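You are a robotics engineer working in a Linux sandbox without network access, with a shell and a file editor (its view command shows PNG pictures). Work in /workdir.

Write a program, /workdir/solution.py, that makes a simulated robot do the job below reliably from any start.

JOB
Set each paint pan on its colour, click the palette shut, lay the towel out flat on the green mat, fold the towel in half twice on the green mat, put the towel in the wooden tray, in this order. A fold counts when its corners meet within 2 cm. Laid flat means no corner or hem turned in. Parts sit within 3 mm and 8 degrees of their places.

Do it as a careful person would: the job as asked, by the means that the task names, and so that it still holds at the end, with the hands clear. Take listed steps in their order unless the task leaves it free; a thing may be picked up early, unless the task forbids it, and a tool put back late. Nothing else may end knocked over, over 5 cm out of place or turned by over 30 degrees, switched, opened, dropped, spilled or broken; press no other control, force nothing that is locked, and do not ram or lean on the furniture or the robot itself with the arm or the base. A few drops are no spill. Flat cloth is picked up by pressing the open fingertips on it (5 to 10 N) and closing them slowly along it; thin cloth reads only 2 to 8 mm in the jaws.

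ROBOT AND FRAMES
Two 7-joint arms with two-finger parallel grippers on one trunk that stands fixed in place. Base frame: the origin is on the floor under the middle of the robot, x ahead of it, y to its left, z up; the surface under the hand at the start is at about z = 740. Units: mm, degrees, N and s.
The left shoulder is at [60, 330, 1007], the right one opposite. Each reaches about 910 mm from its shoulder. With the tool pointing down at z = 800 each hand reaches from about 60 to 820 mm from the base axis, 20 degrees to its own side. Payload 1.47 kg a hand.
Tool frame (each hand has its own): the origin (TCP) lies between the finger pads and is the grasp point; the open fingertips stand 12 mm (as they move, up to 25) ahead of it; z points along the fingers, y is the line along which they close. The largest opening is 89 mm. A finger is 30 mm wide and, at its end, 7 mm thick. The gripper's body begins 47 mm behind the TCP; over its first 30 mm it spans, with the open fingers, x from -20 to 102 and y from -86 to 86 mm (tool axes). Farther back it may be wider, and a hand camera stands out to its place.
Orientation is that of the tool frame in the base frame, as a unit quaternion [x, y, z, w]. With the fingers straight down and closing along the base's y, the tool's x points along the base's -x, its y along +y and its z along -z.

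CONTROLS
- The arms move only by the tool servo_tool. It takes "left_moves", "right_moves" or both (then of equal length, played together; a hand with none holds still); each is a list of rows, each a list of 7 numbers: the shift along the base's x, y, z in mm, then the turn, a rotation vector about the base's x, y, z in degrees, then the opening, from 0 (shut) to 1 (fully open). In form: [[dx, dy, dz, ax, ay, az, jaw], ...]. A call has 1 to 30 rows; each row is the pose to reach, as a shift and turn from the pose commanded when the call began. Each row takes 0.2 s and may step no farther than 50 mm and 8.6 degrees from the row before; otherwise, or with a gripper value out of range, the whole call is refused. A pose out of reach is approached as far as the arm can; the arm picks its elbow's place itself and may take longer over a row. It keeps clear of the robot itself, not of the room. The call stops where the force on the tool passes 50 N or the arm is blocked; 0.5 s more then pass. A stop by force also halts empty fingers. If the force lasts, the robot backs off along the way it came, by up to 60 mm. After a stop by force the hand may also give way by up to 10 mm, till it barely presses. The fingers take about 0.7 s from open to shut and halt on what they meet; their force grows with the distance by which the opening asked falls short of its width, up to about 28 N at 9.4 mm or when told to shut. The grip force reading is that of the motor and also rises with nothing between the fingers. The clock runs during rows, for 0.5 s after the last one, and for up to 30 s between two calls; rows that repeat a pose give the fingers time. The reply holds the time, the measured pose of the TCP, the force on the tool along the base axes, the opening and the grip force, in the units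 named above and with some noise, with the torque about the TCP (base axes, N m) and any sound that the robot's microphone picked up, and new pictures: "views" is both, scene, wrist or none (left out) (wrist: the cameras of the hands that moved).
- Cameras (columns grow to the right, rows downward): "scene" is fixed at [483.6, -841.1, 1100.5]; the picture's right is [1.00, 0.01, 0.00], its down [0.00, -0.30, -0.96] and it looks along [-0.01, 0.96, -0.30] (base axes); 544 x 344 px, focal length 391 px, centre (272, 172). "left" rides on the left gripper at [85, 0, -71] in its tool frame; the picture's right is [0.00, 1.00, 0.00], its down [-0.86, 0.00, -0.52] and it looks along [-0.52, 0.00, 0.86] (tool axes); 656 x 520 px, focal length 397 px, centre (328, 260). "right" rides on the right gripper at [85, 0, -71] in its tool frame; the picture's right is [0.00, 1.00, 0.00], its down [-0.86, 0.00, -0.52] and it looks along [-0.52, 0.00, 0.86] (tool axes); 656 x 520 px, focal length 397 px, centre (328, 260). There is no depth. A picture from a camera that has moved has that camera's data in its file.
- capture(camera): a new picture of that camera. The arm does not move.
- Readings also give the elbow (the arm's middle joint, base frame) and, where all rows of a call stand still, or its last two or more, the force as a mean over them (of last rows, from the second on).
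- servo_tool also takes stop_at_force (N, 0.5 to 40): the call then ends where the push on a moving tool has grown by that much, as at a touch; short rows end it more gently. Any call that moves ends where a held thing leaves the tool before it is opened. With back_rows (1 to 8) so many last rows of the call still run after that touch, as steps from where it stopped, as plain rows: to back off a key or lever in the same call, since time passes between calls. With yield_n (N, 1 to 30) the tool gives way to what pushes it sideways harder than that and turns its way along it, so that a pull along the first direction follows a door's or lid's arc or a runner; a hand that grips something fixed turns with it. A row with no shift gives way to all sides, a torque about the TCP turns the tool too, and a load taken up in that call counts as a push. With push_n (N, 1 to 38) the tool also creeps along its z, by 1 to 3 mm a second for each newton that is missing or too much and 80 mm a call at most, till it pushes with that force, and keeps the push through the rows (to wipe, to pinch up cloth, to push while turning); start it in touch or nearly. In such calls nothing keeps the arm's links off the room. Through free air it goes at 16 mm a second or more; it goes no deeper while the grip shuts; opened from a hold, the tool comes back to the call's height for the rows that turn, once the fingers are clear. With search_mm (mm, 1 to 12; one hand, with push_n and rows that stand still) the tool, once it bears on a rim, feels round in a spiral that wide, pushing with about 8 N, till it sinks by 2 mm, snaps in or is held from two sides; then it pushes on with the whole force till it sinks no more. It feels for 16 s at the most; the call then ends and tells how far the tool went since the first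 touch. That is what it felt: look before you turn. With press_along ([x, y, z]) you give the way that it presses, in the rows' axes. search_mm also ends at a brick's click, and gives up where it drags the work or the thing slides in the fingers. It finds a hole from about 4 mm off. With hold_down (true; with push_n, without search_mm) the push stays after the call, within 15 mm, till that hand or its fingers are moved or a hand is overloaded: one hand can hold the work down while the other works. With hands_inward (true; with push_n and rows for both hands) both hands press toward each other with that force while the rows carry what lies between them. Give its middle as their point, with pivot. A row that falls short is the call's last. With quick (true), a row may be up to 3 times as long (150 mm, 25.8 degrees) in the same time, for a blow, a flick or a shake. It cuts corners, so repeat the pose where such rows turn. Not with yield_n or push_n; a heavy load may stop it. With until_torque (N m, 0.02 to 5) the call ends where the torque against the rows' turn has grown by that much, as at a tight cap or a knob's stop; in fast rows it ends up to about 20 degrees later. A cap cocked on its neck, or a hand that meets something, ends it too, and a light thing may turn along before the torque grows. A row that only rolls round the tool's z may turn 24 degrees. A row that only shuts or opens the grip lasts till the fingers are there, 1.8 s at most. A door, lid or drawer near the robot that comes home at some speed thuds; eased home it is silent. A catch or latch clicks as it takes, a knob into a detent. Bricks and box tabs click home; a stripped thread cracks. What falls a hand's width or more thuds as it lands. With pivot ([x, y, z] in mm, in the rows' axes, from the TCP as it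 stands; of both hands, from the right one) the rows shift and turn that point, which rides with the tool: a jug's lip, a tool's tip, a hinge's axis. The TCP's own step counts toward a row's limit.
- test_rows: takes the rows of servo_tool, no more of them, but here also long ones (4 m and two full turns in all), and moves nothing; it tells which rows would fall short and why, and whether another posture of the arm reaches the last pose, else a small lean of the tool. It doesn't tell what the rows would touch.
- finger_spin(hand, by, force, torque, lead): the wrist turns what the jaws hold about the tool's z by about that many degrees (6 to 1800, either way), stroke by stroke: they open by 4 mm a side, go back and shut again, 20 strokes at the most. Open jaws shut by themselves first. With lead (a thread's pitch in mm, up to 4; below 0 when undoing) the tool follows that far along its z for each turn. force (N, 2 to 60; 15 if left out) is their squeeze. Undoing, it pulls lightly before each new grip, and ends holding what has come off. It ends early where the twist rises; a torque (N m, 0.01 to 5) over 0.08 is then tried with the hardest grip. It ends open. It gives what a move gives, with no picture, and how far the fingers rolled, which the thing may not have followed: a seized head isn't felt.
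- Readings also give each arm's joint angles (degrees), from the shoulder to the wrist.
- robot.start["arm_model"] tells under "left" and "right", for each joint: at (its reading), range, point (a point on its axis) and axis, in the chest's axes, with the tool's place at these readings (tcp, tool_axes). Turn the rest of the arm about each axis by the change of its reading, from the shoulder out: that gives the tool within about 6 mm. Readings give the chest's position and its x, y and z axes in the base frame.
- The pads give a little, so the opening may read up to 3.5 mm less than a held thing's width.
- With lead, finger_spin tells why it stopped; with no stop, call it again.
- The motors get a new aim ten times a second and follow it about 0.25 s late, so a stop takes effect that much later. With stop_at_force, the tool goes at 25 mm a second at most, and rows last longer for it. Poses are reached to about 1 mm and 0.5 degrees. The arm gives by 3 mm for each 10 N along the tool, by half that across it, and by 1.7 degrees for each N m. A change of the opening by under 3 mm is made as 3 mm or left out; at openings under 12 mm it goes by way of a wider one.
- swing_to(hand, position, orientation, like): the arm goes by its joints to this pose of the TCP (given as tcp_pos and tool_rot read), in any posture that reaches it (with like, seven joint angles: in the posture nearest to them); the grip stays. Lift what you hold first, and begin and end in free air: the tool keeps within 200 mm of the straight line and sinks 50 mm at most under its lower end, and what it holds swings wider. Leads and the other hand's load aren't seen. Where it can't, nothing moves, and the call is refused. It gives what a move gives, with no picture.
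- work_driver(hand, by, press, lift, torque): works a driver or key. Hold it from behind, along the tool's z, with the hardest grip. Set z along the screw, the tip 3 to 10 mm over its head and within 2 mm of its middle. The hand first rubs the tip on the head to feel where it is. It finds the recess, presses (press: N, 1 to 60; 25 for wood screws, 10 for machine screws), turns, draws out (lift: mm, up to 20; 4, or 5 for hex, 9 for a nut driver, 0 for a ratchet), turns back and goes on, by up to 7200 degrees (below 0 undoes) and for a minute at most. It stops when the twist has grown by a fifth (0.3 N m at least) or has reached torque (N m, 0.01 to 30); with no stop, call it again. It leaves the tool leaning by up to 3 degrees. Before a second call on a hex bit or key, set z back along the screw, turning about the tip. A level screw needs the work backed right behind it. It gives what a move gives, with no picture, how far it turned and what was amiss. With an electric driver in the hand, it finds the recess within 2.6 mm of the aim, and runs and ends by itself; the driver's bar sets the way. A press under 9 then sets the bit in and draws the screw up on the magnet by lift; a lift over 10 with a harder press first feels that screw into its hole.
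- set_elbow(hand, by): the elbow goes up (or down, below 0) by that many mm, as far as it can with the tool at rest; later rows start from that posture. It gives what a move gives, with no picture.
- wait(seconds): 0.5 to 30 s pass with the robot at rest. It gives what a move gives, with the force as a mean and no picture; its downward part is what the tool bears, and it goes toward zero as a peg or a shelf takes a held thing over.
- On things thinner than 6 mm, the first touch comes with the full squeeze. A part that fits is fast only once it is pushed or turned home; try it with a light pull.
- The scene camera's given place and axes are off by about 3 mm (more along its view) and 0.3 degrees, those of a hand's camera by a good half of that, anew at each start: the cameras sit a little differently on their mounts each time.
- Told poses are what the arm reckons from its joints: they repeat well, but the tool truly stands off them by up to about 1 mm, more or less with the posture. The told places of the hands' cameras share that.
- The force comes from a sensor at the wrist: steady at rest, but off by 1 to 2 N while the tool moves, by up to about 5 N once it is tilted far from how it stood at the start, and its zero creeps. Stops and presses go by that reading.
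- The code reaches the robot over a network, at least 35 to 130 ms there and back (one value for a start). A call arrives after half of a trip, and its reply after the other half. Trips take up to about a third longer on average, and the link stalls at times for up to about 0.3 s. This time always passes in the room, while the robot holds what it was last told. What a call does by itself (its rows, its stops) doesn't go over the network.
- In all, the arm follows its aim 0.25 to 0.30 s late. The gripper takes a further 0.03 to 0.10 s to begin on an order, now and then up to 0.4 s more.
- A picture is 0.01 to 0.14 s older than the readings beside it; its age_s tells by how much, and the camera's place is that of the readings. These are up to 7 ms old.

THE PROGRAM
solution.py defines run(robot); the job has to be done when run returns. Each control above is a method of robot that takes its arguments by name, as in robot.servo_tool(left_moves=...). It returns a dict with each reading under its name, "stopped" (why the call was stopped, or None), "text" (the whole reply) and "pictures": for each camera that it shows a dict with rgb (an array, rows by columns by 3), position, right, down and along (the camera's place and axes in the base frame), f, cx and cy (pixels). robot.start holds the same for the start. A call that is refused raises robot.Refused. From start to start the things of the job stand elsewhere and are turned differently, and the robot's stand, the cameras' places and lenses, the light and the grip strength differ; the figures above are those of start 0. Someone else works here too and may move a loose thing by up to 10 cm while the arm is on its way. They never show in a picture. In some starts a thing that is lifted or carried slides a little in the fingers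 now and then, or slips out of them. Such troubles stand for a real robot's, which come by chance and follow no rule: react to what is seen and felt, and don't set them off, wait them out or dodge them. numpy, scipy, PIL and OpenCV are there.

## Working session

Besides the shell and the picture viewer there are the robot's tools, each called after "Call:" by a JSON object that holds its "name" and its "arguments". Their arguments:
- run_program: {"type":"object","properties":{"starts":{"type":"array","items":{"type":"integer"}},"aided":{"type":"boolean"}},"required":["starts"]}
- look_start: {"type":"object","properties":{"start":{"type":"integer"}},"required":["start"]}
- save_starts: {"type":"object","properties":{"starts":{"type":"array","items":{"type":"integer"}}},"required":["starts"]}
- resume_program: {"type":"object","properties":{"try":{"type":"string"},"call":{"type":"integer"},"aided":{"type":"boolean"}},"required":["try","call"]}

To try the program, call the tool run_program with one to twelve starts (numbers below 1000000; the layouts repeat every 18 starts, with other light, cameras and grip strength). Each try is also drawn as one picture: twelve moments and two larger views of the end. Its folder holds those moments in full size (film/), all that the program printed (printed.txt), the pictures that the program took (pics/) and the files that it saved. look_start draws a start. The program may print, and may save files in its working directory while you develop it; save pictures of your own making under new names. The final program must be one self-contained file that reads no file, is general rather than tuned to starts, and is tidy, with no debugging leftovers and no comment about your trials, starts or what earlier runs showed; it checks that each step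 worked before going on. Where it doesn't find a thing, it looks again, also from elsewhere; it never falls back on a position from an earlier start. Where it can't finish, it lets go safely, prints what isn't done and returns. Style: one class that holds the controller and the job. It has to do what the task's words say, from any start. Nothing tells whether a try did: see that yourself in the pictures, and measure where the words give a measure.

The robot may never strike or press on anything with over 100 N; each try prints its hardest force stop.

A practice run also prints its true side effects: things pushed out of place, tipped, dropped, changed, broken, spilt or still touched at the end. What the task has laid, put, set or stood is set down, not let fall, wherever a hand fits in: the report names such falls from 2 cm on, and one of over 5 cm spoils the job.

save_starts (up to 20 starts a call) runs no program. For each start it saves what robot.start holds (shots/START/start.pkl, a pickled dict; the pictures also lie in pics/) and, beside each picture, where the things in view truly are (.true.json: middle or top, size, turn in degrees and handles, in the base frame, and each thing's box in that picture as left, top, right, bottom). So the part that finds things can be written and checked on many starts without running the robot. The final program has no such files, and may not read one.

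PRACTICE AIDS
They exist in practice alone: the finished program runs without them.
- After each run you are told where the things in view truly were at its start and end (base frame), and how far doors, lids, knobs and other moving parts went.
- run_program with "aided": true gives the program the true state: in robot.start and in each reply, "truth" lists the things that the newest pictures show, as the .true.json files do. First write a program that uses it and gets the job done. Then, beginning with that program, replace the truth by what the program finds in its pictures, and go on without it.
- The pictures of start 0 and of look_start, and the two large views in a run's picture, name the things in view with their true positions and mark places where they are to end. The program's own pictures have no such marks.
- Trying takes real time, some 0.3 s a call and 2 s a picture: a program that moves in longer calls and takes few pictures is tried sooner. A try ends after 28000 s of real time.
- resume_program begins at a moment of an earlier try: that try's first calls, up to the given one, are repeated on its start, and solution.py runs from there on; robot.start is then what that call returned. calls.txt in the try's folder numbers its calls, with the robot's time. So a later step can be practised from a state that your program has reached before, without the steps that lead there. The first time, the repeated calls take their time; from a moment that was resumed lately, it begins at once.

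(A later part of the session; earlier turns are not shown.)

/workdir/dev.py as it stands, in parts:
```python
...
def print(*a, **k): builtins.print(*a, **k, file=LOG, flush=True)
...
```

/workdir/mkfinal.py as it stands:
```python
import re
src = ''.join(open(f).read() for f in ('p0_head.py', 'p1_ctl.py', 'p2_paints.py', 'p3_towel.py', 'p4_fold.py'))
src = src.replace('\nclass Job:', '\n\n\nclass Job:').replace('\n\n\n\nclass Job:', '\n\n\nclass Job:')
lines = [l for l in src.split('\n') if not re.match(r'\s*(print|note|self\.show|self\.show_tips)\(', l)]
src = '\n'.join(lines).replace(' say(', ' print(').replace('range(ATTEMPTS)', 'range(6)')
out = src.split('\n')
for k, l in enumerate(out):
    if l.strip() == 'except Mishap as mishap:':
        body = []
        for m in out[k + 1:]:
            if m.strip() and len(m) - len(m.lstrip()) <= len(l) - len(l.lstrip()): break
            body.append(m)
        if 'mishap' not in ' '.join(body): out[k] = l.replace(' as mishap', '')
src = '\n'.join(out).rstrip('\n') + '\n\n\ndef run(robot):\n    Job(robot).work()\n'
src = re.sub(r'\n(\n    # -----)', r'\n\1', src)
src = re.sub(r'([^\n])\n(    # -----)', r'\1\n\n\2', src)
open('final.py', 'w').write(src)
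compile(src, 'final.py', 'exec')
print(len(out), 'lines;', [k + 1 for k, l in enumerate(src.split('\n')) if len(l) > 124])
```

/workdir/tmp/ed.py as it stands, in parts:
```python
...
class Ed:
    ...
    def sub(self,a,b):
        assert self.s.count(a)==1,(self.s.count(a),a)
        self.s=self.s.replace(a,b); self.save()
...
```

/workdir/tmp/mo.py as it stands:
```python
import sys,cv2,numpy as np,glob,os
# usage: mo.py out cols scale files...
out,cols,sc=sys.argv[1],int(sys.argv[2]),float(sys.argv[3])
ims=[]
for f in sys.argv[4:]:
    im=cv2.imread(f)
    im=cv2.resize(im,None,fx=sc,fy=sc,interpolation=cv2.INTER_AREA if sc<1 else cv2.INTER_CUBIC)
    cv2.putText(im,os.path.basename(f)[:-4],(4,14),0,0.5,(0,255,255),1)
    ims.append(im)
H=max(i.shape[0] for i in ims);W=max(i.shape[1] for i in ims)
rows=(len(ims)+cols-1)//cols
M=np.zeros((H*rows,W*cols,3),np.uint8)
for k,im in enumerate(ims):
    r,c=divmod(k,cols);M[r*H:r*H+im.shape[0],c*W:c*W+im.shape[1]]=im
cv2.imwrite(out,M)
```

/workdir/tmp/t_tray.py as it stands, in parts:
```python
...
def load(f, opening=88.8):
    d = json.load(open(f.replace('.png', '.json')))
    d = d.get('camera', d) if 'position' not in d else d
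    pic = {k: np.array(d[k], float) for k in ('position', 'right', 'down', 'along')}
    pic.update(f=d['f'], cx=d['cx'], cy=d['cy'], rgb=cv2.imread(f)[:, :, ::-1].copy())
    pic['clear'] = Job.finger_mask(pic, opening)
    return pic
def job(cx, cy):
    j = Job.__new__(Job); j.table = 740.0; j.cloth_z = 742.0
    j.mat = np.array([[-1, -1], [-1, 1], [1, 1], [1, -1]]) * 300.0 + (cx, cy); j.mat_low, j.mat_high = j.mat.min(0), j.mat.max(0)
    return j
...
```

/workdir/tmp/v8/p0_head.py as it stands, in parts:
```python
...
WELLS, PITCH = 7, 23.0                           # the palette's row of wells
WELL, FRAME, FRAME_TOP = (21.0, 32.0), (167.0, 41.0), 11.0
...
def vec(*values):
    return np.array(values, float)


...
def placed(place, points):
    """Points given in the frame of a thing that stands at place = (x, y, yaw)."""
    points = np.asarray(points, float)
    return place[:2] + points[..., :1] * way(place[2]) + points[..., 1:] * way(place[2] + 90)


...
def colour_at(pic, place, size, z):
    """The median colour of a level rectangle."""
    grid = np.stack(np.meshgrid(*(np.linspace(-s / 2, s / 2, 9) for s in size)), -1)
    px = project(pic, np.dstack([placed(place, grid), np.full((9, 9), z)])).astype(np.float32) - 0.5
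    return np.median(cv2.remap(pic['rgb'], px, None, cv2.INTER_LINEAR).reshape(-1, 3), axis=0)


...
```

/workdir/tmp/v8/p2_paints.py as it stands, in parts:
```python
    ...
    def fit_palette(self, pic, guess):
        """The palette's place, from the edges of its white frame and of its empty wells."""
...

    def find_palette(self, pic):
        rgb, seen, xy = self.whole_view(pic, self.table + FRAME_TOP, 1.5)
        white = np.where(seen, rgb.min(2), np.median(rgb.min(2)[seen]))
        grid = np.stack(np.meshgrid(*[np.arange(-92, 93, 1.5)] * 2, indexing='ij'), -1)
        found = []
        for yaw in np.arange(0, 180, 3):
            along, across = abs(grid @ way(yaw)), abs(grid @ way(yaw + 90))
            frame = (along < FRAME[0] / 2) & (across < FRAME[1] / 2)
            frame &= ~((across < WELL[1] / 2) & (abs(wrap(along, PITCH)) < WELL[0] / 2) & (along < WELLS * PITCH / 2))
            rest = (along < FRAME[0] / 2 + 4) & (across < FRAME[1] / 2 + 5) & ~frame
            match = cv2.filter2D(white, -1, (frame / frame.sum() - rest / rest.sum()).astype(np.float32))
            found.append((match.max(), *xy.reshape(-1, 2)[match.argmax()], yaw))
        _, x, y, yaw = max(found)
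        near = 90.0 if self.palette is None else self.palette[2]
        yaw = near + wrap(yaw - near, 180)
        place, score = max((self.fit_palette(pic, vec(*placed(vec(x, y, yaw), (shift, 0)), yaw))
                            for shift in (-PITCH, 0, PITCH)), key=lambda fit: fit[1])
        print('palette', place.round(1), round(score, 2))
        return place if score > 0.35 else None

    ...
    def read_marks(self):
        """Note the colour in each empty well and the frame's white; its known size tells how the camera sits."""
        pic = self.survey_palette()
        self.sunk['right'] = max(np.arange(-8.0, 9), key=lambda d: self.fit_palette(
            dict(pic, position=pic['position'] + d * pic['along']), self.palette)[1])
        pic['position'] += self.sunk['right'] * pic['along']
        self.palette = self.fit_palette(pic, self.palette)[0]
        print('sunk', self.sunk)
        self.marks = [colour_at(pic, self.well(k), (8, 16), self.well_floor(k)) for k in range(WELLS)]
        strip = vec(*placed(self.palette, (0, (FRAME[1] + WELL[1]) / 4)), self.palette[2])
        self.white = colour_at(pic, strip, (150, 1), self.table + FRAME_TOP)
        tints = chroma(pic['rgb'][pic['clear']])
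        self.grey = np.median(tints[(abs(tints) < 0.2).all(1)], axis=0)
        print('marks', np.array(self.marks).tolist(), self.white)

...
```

```bash
cd /workdir && grep "^palette" runs/088_start49/log.txt | head -5; ls runs/088_start49/pics | head -14 | tr '\n' ' '; cat > tmp/t_pal.py <<'E'
import sys; sys.path.insert(0,'/workdir/tmp')
from t_tray import *
j=job(490,305); j.filled=0; j.palette=None
for f in ('007','008'):
    pic=load(f'runs/088_start49/pics/{f}_right.png')
    for sunk in (0,3,6):
        p=dict(pic,position=pic['position']+sunk*pic['along'])
        print(f,sunk,j.find_palette(p),[(j.fit_palette(p,vec(465,y,90))[0].round(1).tolist(),round(j.fit_palette(p,vec(465,y,90))[1],2)) for y in (-133,-110,-87)])
E
python3 tmp/t_pal.py; python3 tmp/mo.py tmp/m.png 2 1 runs/088_start49/pics/007_right.png runs/088_start49/pics/008_right.png
```

```text
palette [ 463.2 -111.8   90.2] 0.61
palette [ 465.  -134.3   90.2] 0.52
palette [ 465.  -111.4   90.2] 0.81
palette [ 466.8 -109.7   90.8] 0.85
palette [ 466.7 -109.9   90.8] 0.85
000_left.json 000_left.png 000_right.json 000_right.png 000_scene.json 000_scene.png 002_left.json 002_left.png 007_right.json 007_right.png 008_right.json 008_right.png 009_right.json 009_right.png 007 0 [ 463.24333333 -111.82333333   90.16      ] [([463.3, -134.8, 90.2], np.float64(0.54)), ([463.2, -111.8, 90.2], np.float64(0.61)), ([463.2, -88.3, 90.1], np.float64(0.56))]
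007 3 [ 463.98116667 -111.5987       90.16      ] [([464.0, -134.8, 90.2], np.float64(0.54)), ([463.9, -111.6, 90.2], np.float64(0.69)), ([463.9, -88.4, 90.2], np.float64(0.57))]
007 6 [ 464.63566667 -111.54073333   90.16      ] [([464.7, -134.6, 90.2], np.float64(0.54)), ([464.7, -111.6, 90.2], np.float64(0.73)), ([464.6, -88.2, 90.2], np.float64(0.56))]
008 0 [ 465.01666667 -134.31666667   90.24      ] [([465.0, -134.3, 90.2], np.float64(0.52)), ([464.9, -109.7, 90.2], np.float64(0.52)), ([464.8, -87.2, 90.2], np.float64(0.52))]
008 3 [ 464.753      -110.82043333   90.24      ] [([464.8, -134.0, 90.2], np.float64(0.62)), ([464.8, -110.8, 90.2], np.float64(0.77)), ([464.7, -87.5, 90.2], np.float64(0.65))]
008 6 [ 464.656      -110.90753333   90.304     ] [([464.8, -133.7, 90.2], np.float64(0.63)), ([464.7, -110.9, 90.2], np.float64(0.85)), ([464.6, -87.0, 90.3], np.float64(0.63))]
```

View /workdir/tmp/m.png

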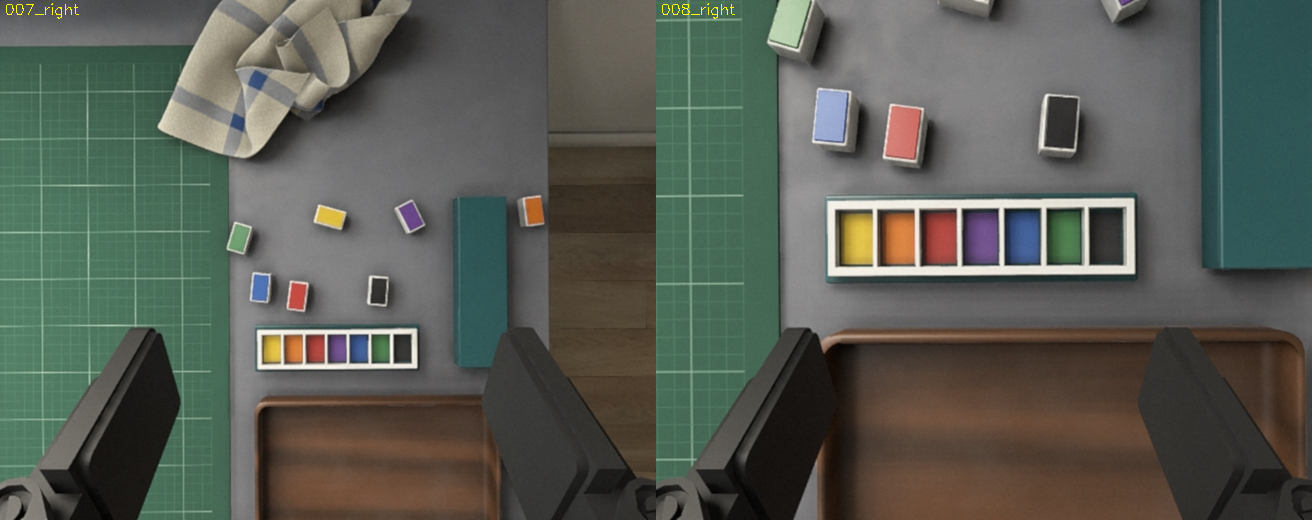

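```bash
cd /workdir && python3 - <<'E'
import sys; sys.path.insert(0,'tmp')
from ed import Ed
e=Ed('p2_paints.py')
e.sub("""        place, score = max((self.fit_palette(pic, vec(*placed(vec(x, y, yaw), (shift, 0)), yaw))
                            for shift in (-PITCH, 0, PITCH)), key=lambda fit: fit[1])
""","""        fits = [self.fit_palette(pic, vec(*placed(vec(x, y, yaw), (shift, 0)), yaw)) for shift in (-PITCH, 0, PITCH)]
        place, score = max(fits, key=lambda fit: fit[1] + self.frame_colour(pic, fit[0]).min() / 150)
""")
e.sub('''    def find_palette(self, pic):
''','''    def frame_colour(self, pic, place):
        """The mean colour of the palette's frame beside its first and last wells."""
        spots = [(end * PITCH * (WELLS // 2), side * (FRAME[1] + WELL[1]) / 4) for end in (-1, 1) for side in (-1, 1)]
        return np.mean([colour_at(pic, vec(*xy, place[2]), (18, 1), self.table + FRAME_TOP)
                        for xy in placed(place, spots)], axis=0)

    def find_palette(self, pic):
''')
e.sub("""        strip = vec(*placed(self.palette, (0, (FRAME[1] + WELL[1]) / 4)), self.palette[2])
        self.white = colour_at(pic, strip, (150, 1), self.table + FRAME_TOP)
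""","""        self.white = self.frame_colour(pic, self.palette)
""")
E
python3 mkfinal.py; cat > tmp/t_pal2.py <<'E'
import sys,re; sys.path.insert(0,'/workdir/tmp')
from t_tray import *
M={0:(490,305),1:(540,255),6:(540,205),8:(490,155),12:(490,255),14:(540,155),17:(490,405)}
for k in (2,4,5,13,15): M[k]=M[0]
for k in (3,7,9,10,11,16): M[k]=(490,205)
for d in sorted(glob.glob('runs/08[2578]_start*')):
    j=job(*M[int(d.split('start')[1])%18]); j.filled=0; j.palette=None; out=[]
    old=re.search(r'marks.*\]\] (\[.*\])',open(d+'/log.txt').read())[1]
    for f in ('007','008'):
        pic=load(f'{d}/pics/{f}_right.png'); p=j.find_palette(pic)
        if p is None: out.append(None); continue
        k=[]
        for s in (-23,0,23):
            q,sc=j.fit_palette(pic,vec(*placed(p,(s,0)),p[2])); k.append(round(float(sc+j.frame_colour(pic,q).min()/150),2))
        out.append((p.round().tolist(),round(k[1]-max(k[0],k[2]),2)))
    print(d[5:],out,j.frame_colour(pic,p).round(),old)
E
python3 tmp/t_pal2.py; ls runs/088_start45/v*.png | tr '\n' ' '; sed -n '/NOTE 177 TRI/,/NOTE 185/p' runs/088_start45/log.txt | grep -v TOWEL | sed 's/ q\[[^]]*\]//g; s/real [0-9]*//' | cut -c1-190
```

```text
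1488 lines; [382, 383, 911, 1006, 1103, 1178, 1187]
runs/088_start45/v01_136.png runs/088_start45/v07_157.png runs/088_start45/v13_177.png runs/088_start45/v14_180.png runs/088_start45/v15_190.png runs/088_start45/v16_191.png runs/088_start45/v22_210.png runs/088_start45/v28_227.png runs/088_start45/v29_230.png runs/088_start45/v30_241.png runs/088_start45/v31_244.png runs/088_start45/v32_247.png runs/088_start45/v33_250.png runs/088_start45/v34_253.png runs/088_start45/v35_255.png runs/088_start45/v36_257.png runs/088_start45/v37_259.png runs/088_start45/v38_262.png runs/088_start45/v39_263.png runs/088_start45/v43_280.png runs/088_start45/v49_299.png runs/088_start45/v50_302.png runs/088_start45/v51_314.png runs/088_start45/v52_318.png runs/088_start45/v53_321.png runs/088_start45/v54_324.png NOTE 177 TRI right top right [(204, 10, 96, 370), (175, -1, 98, 257)] [297, 265, 379, 355, 125, 475]
[178 servo t=320.7 +3.0 ] r 436.8 150.9 771.2 -19.7 0 -0 12.2 F[-1.0,-1.6,7.2] g0
[179 servo t=322.9 +2.2 ] r 379.3 169.5 813.4 -19.6 -0.1 -0.1 12.2 F[0.1,-0.8,0.3] g0
[180 servo t=326.4 +3.5 ] r 399.2 160.3 855.4 95.1 0.3 0 46.4 F[0.2,-0.6,0.1] g0
corner right [370. 158.] [1.   0.09] [(array([370.59840744, 172.56475607]), array([0.99614234, 0.08775217]), np.float64(99.82198030723676))]
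[181 servo t=329.1 +2.7 ] r 414.8 178 769.5 95.1 0.2 -0.1 46.4 F[-0.3,-1.5,6.8] g1
[182 servo t=331.3 +2.2 ] r 414.3 178.3 770.8 95.2 0.2 0.4 2.2 F[-1.0,-0.5,8.1] g2
[183 servo t=332.4 +1.1 ] r 414.3 176.1 795.7 95.1 0.1 -0.1 1.4 F[0.3,-0.6,0.3] g2
PINCH 46 [('right', 1.4)]
[184 servo t=335.1 +2.7 ] l 558.5 339.9 936.3 135 -0.2 0.2 1.4 F[-0.4,-0.3,-0.5] g24 r 558.8 41.3 935.4 134.7 0.1 -0 1.1 F[0.2,-0.5,0.0] g0
[185 servo t=336.9 +1.8 ] l 655.8 309.2 1104.2 135 -0.2 0.2 1.4 F[-0.2,-0.2,-0.5] g24 r 650.7 16.5 1103 134.9 12.9 7.7 0 F[0.2,-0.3,0.8] g20 stopped in row 6 (right hand): the held thing lef
NOTE 185 MISHAP the towel slipped out [296, 264, 383, 321, 120, 477]Traceback (most recent call last):
  File "/workdir/tmp/t_pal2.py", line 10, in <module>
    pic=load(f'{d}/pics/{f}_right.png'); p=j.find_palette(pic)
  File "/workdir/tmp/t_tray.py", line 6, in load
    d = json.load(open(f.replace('.png', '.json')))
                  ~~~~^^^^^^^^^^^^^^^^^^^^^^^^^^^^
FileNotFoundError: [Errno 2] No such file or directory: 'runs/082_start19/pics/008_right.json'
```

```bash
cd /workdir && ls && wc -l p0_head.py p1_ctl.py p2_paints.py p3_towel.py p4_fold.py dev.py body.py && cat p0_head.py p1_ctl.py
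```

```text
__pycache__
base.py
body.py
dev.py
exp.py
final.py
mk.sh
mkfinal.py
p0_head.py
p1_ctl.py
p2_paints.py
p3_towel.py
p4_fold.py
pics
runs
shots
solution.py
start0
tmp
  222 p0_head.py
  167 p1_ctl.py
  418 p2_paints.py
  495 p3_towel.py
  224 p4_fold.py
   75 dev.py
    5 body.py
 1606 total
"""Fill and shut a paint palette, then spread, fold and put away a towel."""
from contextlib import suppress

import cv2
import numpy as np
from scipy import interpolate, ndimage, optimize
from scipy.spatial.transform import Rotation as Rot

STEPS = ('set each pan on its colour', 'click the palette shut', 'lay the towel out flat', 'fold it twice',
         'put it in the tray')
HANDS = ('left', 'right')
OTHER = {'left': 'right', 'right': 'left'}
SIDE = {'left': 1.0, 'right': -1.0}
SHOULDER = {'left': np.array([60.0, 330.0, 1007.0]), 'right': np.array([60.0, -330.0, 1007.0])}
FULL = 88.8                                      # largest opening of the jaws
EYE = np.array([85.0, 0.0, -71.0])               # hand camera in the tool frame
GAZE = np.array([-0.515, 0.0, 0.857])            # and the way it looks
WELLS, PITCH = 7, 23.0                           # the palette's row of wells
WELL, FRAME, FRAME_TOP = (21.0, 32.0), (167.0, 41.0), 11.0
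PAN_LENGTH, PAN_TOP, PAN_SEAT = 30.0, 15.0, 5.0   # a pan, and the height of a well's floor
SLAB = (16.4, 27.2)                              # the paint in it
LID, LID_TOP = (176.0, 50.0), 19.5
TRAY, TRAY_TOP = (250.0, 195.0), 25.0
TOWEL = (400.0, 300.0)
SLANT = 45.0                                     # the way the doubled towel is laid, so that both hands reach its end


class Unfinished(Exception):
    """A step of the job could not be done."""


class Mishap(Exception):
    """A try at a step went wrong; the step can be begun again."""


def vec(*values):
    return np.array(values, float)


def unit(v):
    v = np.asarray(v, float)
    return v / max(np.linalg.norm(v), 1e-9)


def dist(a, b):
    return float(np.linalg.norm(np.asarray(a, float) - b))


def heading(v):
    return float(np.degrees(np.arctan2(v[1], v[0])))


def way(deg):
    return vec(np.cos(np.radians(deg)), np.sin(np.radians(deg)))


def wrap(deg, period=360.0):
    return (deg + period / 2) % period - period / 2


def disc(radius):
    return cv2.getStructuringElement(cv2.MORPH_ELLIPSE, (2 * radius + 1, 2 * radius + 1))


def opened(mask, radius):
    return cv2.morphologyEx(mask.astype(np.uint8), cv2.MORPH_OPEN, disc(radius)) > 0


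def closed(mask, radius):
    return cv2.morphologyEx(mask.astype(np.uint8), cv2.MORPH_CLOSE, disc(radius)) > 0


def grown(mask, radius):
    return cv2.dilate(mask.astype(np.uint8), disc(radius)) > 0


def largest(mask):
    labels, count = ndimage.label(mask)
    if count == 0:
        return mask
    return labels == 1 + np.argmax(np.bincount(labels.ravel())[1:])


def axes(pose):
    """Tool axes of a pose [x, y, z, yaw of the camera's side, lean along x, lean along y, opening]."""
    lean = Rot.from_rotvec([pose[5], -pose[4], 0], degrees=True)
    return (lean * Rot.from_euler('z', pose[3], degrees=True)).as_matrix() @ np.diag([1.0, -1.0, -1.0])


def swing(a, b):
    """The turn in degrees from one pose to another, if it went at its fastest rate all the way."""
    frames = Rot.from_matrix([axes(pose) for pose in np.linspace(a, b, 9)])
    return 8 * np.degrees((frames[1:] * frames[:-1].inv()).magnitude().max())


def ahead(opening):
    """How far the fingertips stand ahead of the TCP; they swing on a link as they close."""
    return np.sqrt(55.0 ** 2 - (opening / 2 - 8.9) ** 2) - 30.0


def aimed(tips, z, x, jaw, near):
    """The pose with the fingertips at tips and these tool axes, and with its yaw nearest to near."""
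    lean = unit(z[:2]) * np.degrees(np.arccos(np.clip(-z[2], -1, 1)))
    side = Rot.from_rotvec([lean[1], -lean[0], 0], degrees=True).inv().apply(x)
    return vec(*(tips - z * ahead(jaw)), near + wrap(heading(side) - near), *lean, jaw)


def sideways(point, azimuth, pitch, jaw, back=0.0):
    """The pose that points at a place from the side, with the camera underneath."""
    z, _, up = Rot.from_euler('ZY', [azimuth, pitch], degrees=True).as_matrix().T
    return aimed(point + (ahead(jaw) - back) * z, z, -up, jaw, azimuth - 180 * np.sign(azimuth))


def hem_axes(tilt, roll):
    """The ways into the doubled towel and along its short hem, when that end is tilted up and rolled."""
    return Rot.from_euler('ZYX', [SLANT, tilt, -roll], degrees=True).as_matrix().T[:2]


def project(pic, points):
    d = np.asarray(points, float) - pic['position']
    depth = np.maximum(d @ pic['along'], 1.0)
    return np.stack([pic['cx'] + pic['f'] * (d @ pic['right']) / depth,
                     pic['cy'] + pic['f'] * (d @ pic['down']) / depth], -1)


def ray_to(pic, pixels):
    px = np.asarray(pixels, float)
    return (pic['along'] + (px[..., :1] - pic['cx']) / pic['f'] * pic['right']
            + (px[..., 1:] - pic['cy']) / pic['f'] * pic['down'])


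def on_plane(pic, pixels, z):
    ray = ray_to(pic, pixels)
    return (pic['position'] + ray * (z - pic['position'][2]) / np.minimum(ray[..., 2:], -1e-6))[..., :2]


def crossing(a, u, b, v):
    """The point where the rays from a along u and from b along v come nearest, and by how much they miss."""
    s, t = np.linalg.lstsq(np.stack([u, -v], 1), b - a, rcond=None)[0]
    return (a + s * u + b + t * v) / 2, dist(a + s * u, b + t * v)


def plan_view(pic, low, high, z, cell=1.0):
    """The picture as it falls on the level plane z: colours, where it is valid, and each cell's place."""
    x, y = np.meshgrid(np.arange(low[0], high[0], cell), np.arange(low[1], high[1], cell), indexing='ij')
    px = project(pic, np.dstack([x, y, np.full_like(x, z)])).astype(np.float32) - 0.5
    rgb = cv2.remap(pic['rgb'].astype(np.float32), px, None, cv2.INTER_LINEAR)
    seen = cv2.remap(pic['clear'].astype(np.uint8), px, None, cv2.INTER_NEAREST) > 0
    return rgb, seen, np.dstack([x, y])


def chroma(rgb):
    """Log ratios of green to red and of green to blue, which shade leaves alone."""
    log = np.log(np.asarray(rgb, np.float32) + 6.0)
    return np.stack([log[..., 1] - log[..., 0], log[..., 1] - log[..., 2]], -1)


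def placed(place, points):
    """Points given in the frame of a thing that stands at place = (x, y, yaw)."""
    points = np.asarray(points, float)
    return place[:2] + points[..., :1] * way(place[2]) + points[..., 1:] * way(place[2] + 90)


def border(size, middle=(0.0, 0.0), gap=1.0):
    """Points along a rectangle's sides, each with its outward normal."""
    rows = []
    for k in (0, 1):
        half = size[1 - k] / 2 - 1.5
        for run in np.linspace(-half, half, int(2 * half / gap) + 1):
            for sign in (-1, 1):
                rows.append([*np.roll([sign * size[k] / 2, run], k) + middle, *np.roll([sign, 0], k)])
    return np.array(rows, float)


def fit_edges(pic, inside, edges, guess, z, slack=(4.0, 6.0), depth=0.7, wall=0.0):
    """The place near guess where a thing's top edges lie best on the picture, and how well they do (0 to 1).

    inside is a picture that falls by about 1 across an edge. Where a side is in view, its edge counts less;
    for a thing of one colour, wall is the height of that side, and its lower edge is taken.
    """
    inside = np.where(pic['clear'], inside, np.nan).astype(np.float32)
    outward = placed(vec(0, 0, guess[2]), edges[:, 2:])
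    facing = ((pic['position'][:2] - placed(guess, edges[:, :2])) * outward).sum(1)
    weight = np.where(facing > 0.1 * (pic['position'][2] - z), 1.0 if wall else 0.35, 1.0)
    level = (z - wall * (facing > 0))[:, None]
    probes = np.stack([edges[:, :2] - depth * edges[:, 2:], edges[:, :2] + depth * edges[:, 2:]])
    best, shift, turn = np.array(guess, float), *slack
    for count in (int(shift / depth) + 1, 2, 2, 2):
        grid = np.stack(np.meshgrid(*[np.linspace(-shift, shift, 2 * count + 1)] * 2), -1).reshape(-1, 2)
        found = []
        for yaw in best[2] + np.unique(np.linspace(-turn, turn, 7 if count > 2 else 5)):
            xy = placed(vec(*best[:2], yaw), probes)[:, None] + grid[:, None]
            px = project(pic, np.concatenate([xy, level + 0 * xy[..., :1]], -1)).astype(np.float32) - 0.5
            inner, outer = (cv2.remap(inside, p, None, cv2.INTER_LINEAR, borderValue=np.nan) for p in px)
            counts = np.isfinite(inner - outer) * weight
            score = (np.tanh(np.nan_to_num(inner - outer)) * counts).sum(1) / (counts.sum(1) + 12)
            found.append((score.max(), *(best[:2] + grid[score.argmax()]), yaw))
        score, *best = max(found)
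        best, shift, turn = np.array(best), shift / count, turn / 2.5
    return best, score


def colour_at(pic, place, size, z):
    """The median colour of a level rectangle."""
    grid = np.stack(np.meshgrid(*(np.linspace(-s / 2, s / 2, 9) for s in size)), -1)
    px = project(pic, np.dstack([placed(place, grid), np.full((9, 9), z)])).astype(np.float32) - 0.5
    return np.median(cv2.remap(pic['rgb'], px, None, cv2.INTER_LINEAR).reshape(-1, 3), axis=0)


def boxes(mask, xy, size, slack):
    """The places of those patches of a plan view's mask that are rectangles of about this size."""
    labels, _ = ndimage.label(mask)
    cell = dist(xy[0, 0], xy[0, 1])
    found = []
    for k in np.nonzero(np.bincount(labels.ravel())[1:] * cell ** 2 > 0.5 * (size[0] - slack) * (size[1] - slack))[0]:
        points = xy[labels == k + 1].astype(np.float32)
        middle, sides, yaw = cv2.minAreaRect(points)
        if (sides[0] > sides[1]) != (size[0] > size[1]):
            sides, yaw = sides[::-1], yaw + 90
        if max(abs(np.subtract(sides, size))) < slack and len(points) * cell ** 2 > 0.7 * sides[0] * sides[1]:
            found.append(vec(*middle, yaw))
    return found
class Job:
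    def __init__(self, robot):
        self.robot = robot
        self.state = robot.start
        self.cmd = {hand: self.measured(hand) for hand in HANDS}
        for pose in self.cmd.values():
            pose[6] *= pose[6] > 12
        self.table = 740.0
        self.done = 0
        self.mat = self.palette = self.marks = self.white = self.grey = None
        self.facing, self.heard = {}, ''
        self.sunk = {hand: 0.0 for hand in HANDS}
        self.filled, self.taken, self.gripped, self.bias = 0, None, PAN_LENGTH, vec(0, 0)

    # ------------------------------------------------------------------ moving

    def measured(self, hand):
        x, _, z = Rot.from_quat(self.state[hand + '_tool_rot']).as_matrix().T
        place, jaw = np.array(self.state[hand + '_tcp_pos'], float), self.opening(hand)
        guess = heading(place - SHOULDER[hand]) + SIDE[hand] * self.state[hand + '_joint angles'][6]
        return aimed(place + z * ahead(jaw), z, x, jaw, guess)

    def opening(self, hand):
        return float(self.state[hand + '_opening'])

    def force(self, hand):
        return np.array(self.state.get(hand + '_mean force', self.state[hand + '_wrist_force']), float)

    def tips(self, hand):
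        pose = self.cmd[hand]
        return pose[:3] + axes(pose)[:, 2] * ahead(pose[6])

    @staticmethod
    def reaches(hand, pose):
        along = axes(pose)[:, 2]
        wrist = pose[:3] - 247 * along - SHOULDER[hand]
        return np.linalg.norm(wrist - 76 * unit(wrist - along * (wrist @ along))) < 634

    @staticmethod
    def easy_yaw(hand, xy, yaw):
        """Of the two turns that close along the same line, the one farther from the wrist's stops."""
        out = heading(np.asarray(xy[:2]) - SHOULDER[hand][:2])
        return out + wrap(yaw - out, 180)

    def pose(self, hand, xy, z, yaw=None, jaw=None, lean=(0, 0), give=None):
        """The pose with the fingertips at xy, z. Where reach is short, the tool leans along give."""
        yaw = self.cmd[hand][3] if yaw is None else yaw
        jaw = self.cmd[hand][6] if jaw is None else jaw
        out = unit(np.asarray(xy[:2]) - SHOULDER[hand][:2])
        give = out if give is None else unit(give) * np.sign(out @ give)
        pose = vec(0, 0, 0, yaw, *lean, jaw)
        for _ in range(80):
            pose[:3] = vec(xy[0], xy[1], z) - axes(pose)[:, 2] * ahead(jaw)
            if self.reaches(hand, pose):
                break
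            pose[4:6] += give
        return pose

    def viewpoint(self, hand, eye, target, yaw=0.0, jaw=FULL, above=10.0):
        """The pose whose camera, near eye, has target some degrees above the picture's middle."""
        gaze = Rot.from_euler('y', above, degrees=True).apply(GAZE)
        eye, pose = np.array(eye, float), vec(0, 0, 0, yaw, 0, 0, jaw)
        for _ in range(60):
            for _ in range(8):
                pose[4:6] += np.degrees(unit(target - eye) - axes(pose) @ gaze)[:2]
            pose[:3] = eye - axes(pose) @ EYE
            if self.reaches(hand, pose):
                break
            eye += 8 * unit(SHOULDER[hand] - eye)
        return pose

    def call(self, name, **args):
        try:
            self.state = getattr(self.robot, name)(**args)
        except self.robot.Refused as refusal:
            raise Mishap(f'a move was refused: {refusal}') from None
        self.heard += ' '.join(line for line in self.state['text'].split('\n') if line.startswith('heard'))
        return self.state

    def move(self, ways, step=48.0, views=None, **options):
        """Take each hand through its list of poses; tells whether all of them got to the end."""
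        ways = {hand: np.atleast_2d(np.array(poses, float)) for hand, poses in ways.items()}
        count = max(len(poses) for poses in ways.values())
        last = {hand: self.cmd[hand] for hand in ways}
        path = {hand: [] for hand in ways}
        for k, length in enumerate(np.broadcast_to(step, count)):
            goal = {hand: poses[min(k, len(poses) - 1)] for hand, poses in ways.items()}
            rows = max(max(dist(goal[h][:3], last[h][:3]) / length, swing(last[h], goal[h]) / 8.2) for h in ways)
            rows = max(1, int(np.ceil(rows - 1e-6)))
            for hand in ways:
                path[hand] += list(np.linspace(last[hand], goal[hand], rows + 1)[1:])
            last = goal
        while True:
            size = min(30, *(len(poses) for poses in path.values()))
            while any(dist(p[3:6], self.cmd[h][3:6]) > 170 for h in path for p in path[h][:size]):
                size -= 1
            part = {hand: poses[:size] for hand, poses in path.items()}
            path = {hand: poses[size:] for hand, poses in path.items()}
            final = not any(len(poses) for poses in path.values())
            if not self.play(part, **options, **({'views': views} if views and final else {})):
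                return False
            if final:
                return True

    def play(self, part, **options):
        rows = {}
        for hand, poses in part.items():
            back = axes(self.cmd[hand]).T
            rows[hand + '_moves'] = [
                [float(v) for v in (*(p[:3] - self.cmd[hand][:3]),
                                    *Rot.from_matrix(axes(p) @ back).as_rotvec(degrees=True),
                                    np.clip(p[6] / FULL, 0, 1))] for p in poses]
        reply = self.call('servo_tool', **rows, **options)
        whole = not reply['stopped'] and 'out of reach' not in reply['text']
        for hand, poses in part.items():
            self.cmd[hand], stands = poses[-1].copy(), self.measured(hand)
            adrift = dist(stands[:3], poses[-1][:3]) > 4 and np.linalg.norm(self.force(hand)) < 4
            print('ADRIFT' * bool(adrift), (stands - poses[-1])[:3].round(1)) if dist(stands[:3], poses[-1][:3]) > 2.5 and whole and np.linalg.norm(self.force(hand)) < 4 else 0
            if adrift or not whole:
                self.cmd[hand][:6] = stands[:6]
        return whole

    def untwist(self, hand):
        """With the hand high in free air, bring the elbow back into the arm's plane."""
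        joints = self.state[hand + '_joint angles']
        if abs(joints[2]) > 40:
            out = heading(self.cmd[hand][:2] - SHOULDER[hand][:2])
            with suppress(Mishap):
                self.call('swing_to', hand=hand, position=self.state[hand + '_tcp_pos'],
                          orientation=self.state[hand + '_tool_rot'], like=[out, 0, 0, 110, 0, 70, joints[6]])
                self.cmd[hand][:6] = self.measured(hand)[:6]

    def shifted(self, hand, dx=0.0, dy=0.0, dz=0.0, jaw=None):
        pose = self.cmd[hand] + vec(dx, dy, dz, 0, 0, 0, 0)
        pose[6] = pose[6] if jaw is None else jaw
        return pose

    def pause(self, hands, rows=2, views=None):
        self.move({hand: [self.cmd[hand]] * rows for hand in hands}, views=views)

    # ------------------------------------------------------------------ seeing

    def picture(self, hand):
        """The hand camera's picture from where the hand is now, with its own fingers masked."""
        pictures = self.state.get('pictures') or {}
        pic = dict(pictures[hand] if hand in pictures else self.robot.capture(camera=hand)['pictures'][hand])
        for key in ('position', 'right', 'down', 'along'):
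            pic[key] = np.array(pic[key], float)
        pic['position'] += self.sunk[hand] * pic['along']
        pic['clear'] = self.finger_mask(pic, self.opening(hand))
        return pic

    @staticmethod
    def finger_mask(pic, opening):
        lens = dict(pic, position=EYE, right=vec(0, 1, 0), down=np.cross(GAZE, [0, 1, 0]), along=GAZE)
        clear = np.ones(pic['rgb'].shape[:2], np.uint8)
        half, end = opening / 2, ahead(opening)
        for sign in (-1, 1):
            for solid in ([(16, half - 1, end + 1), (16, half + 8, end + 1), (16, half - 1, end - 50), (16, half + 8, end - 50)],
                          [(16, half, end - 19), (16, half + 12, end - 19), (16, half, end - 50), (16, half + 13, end - 50)],
                          [(15, half + 2, end - 42), (15, half + 18, end - 44), (15, 14, -66), (15, 42, -66)]):
                points = [(s * x, sign * y, z) for x, y, z in solid for s in (-1, 1)]
                cv2.fillConvexPoly(clear, cv2.convexHull(project(lens, points).astype(np.int32)), 0)
        clear[[0, -1]] = 0
        clear[:, [0, -1]] = 0
        return clear > 0
```

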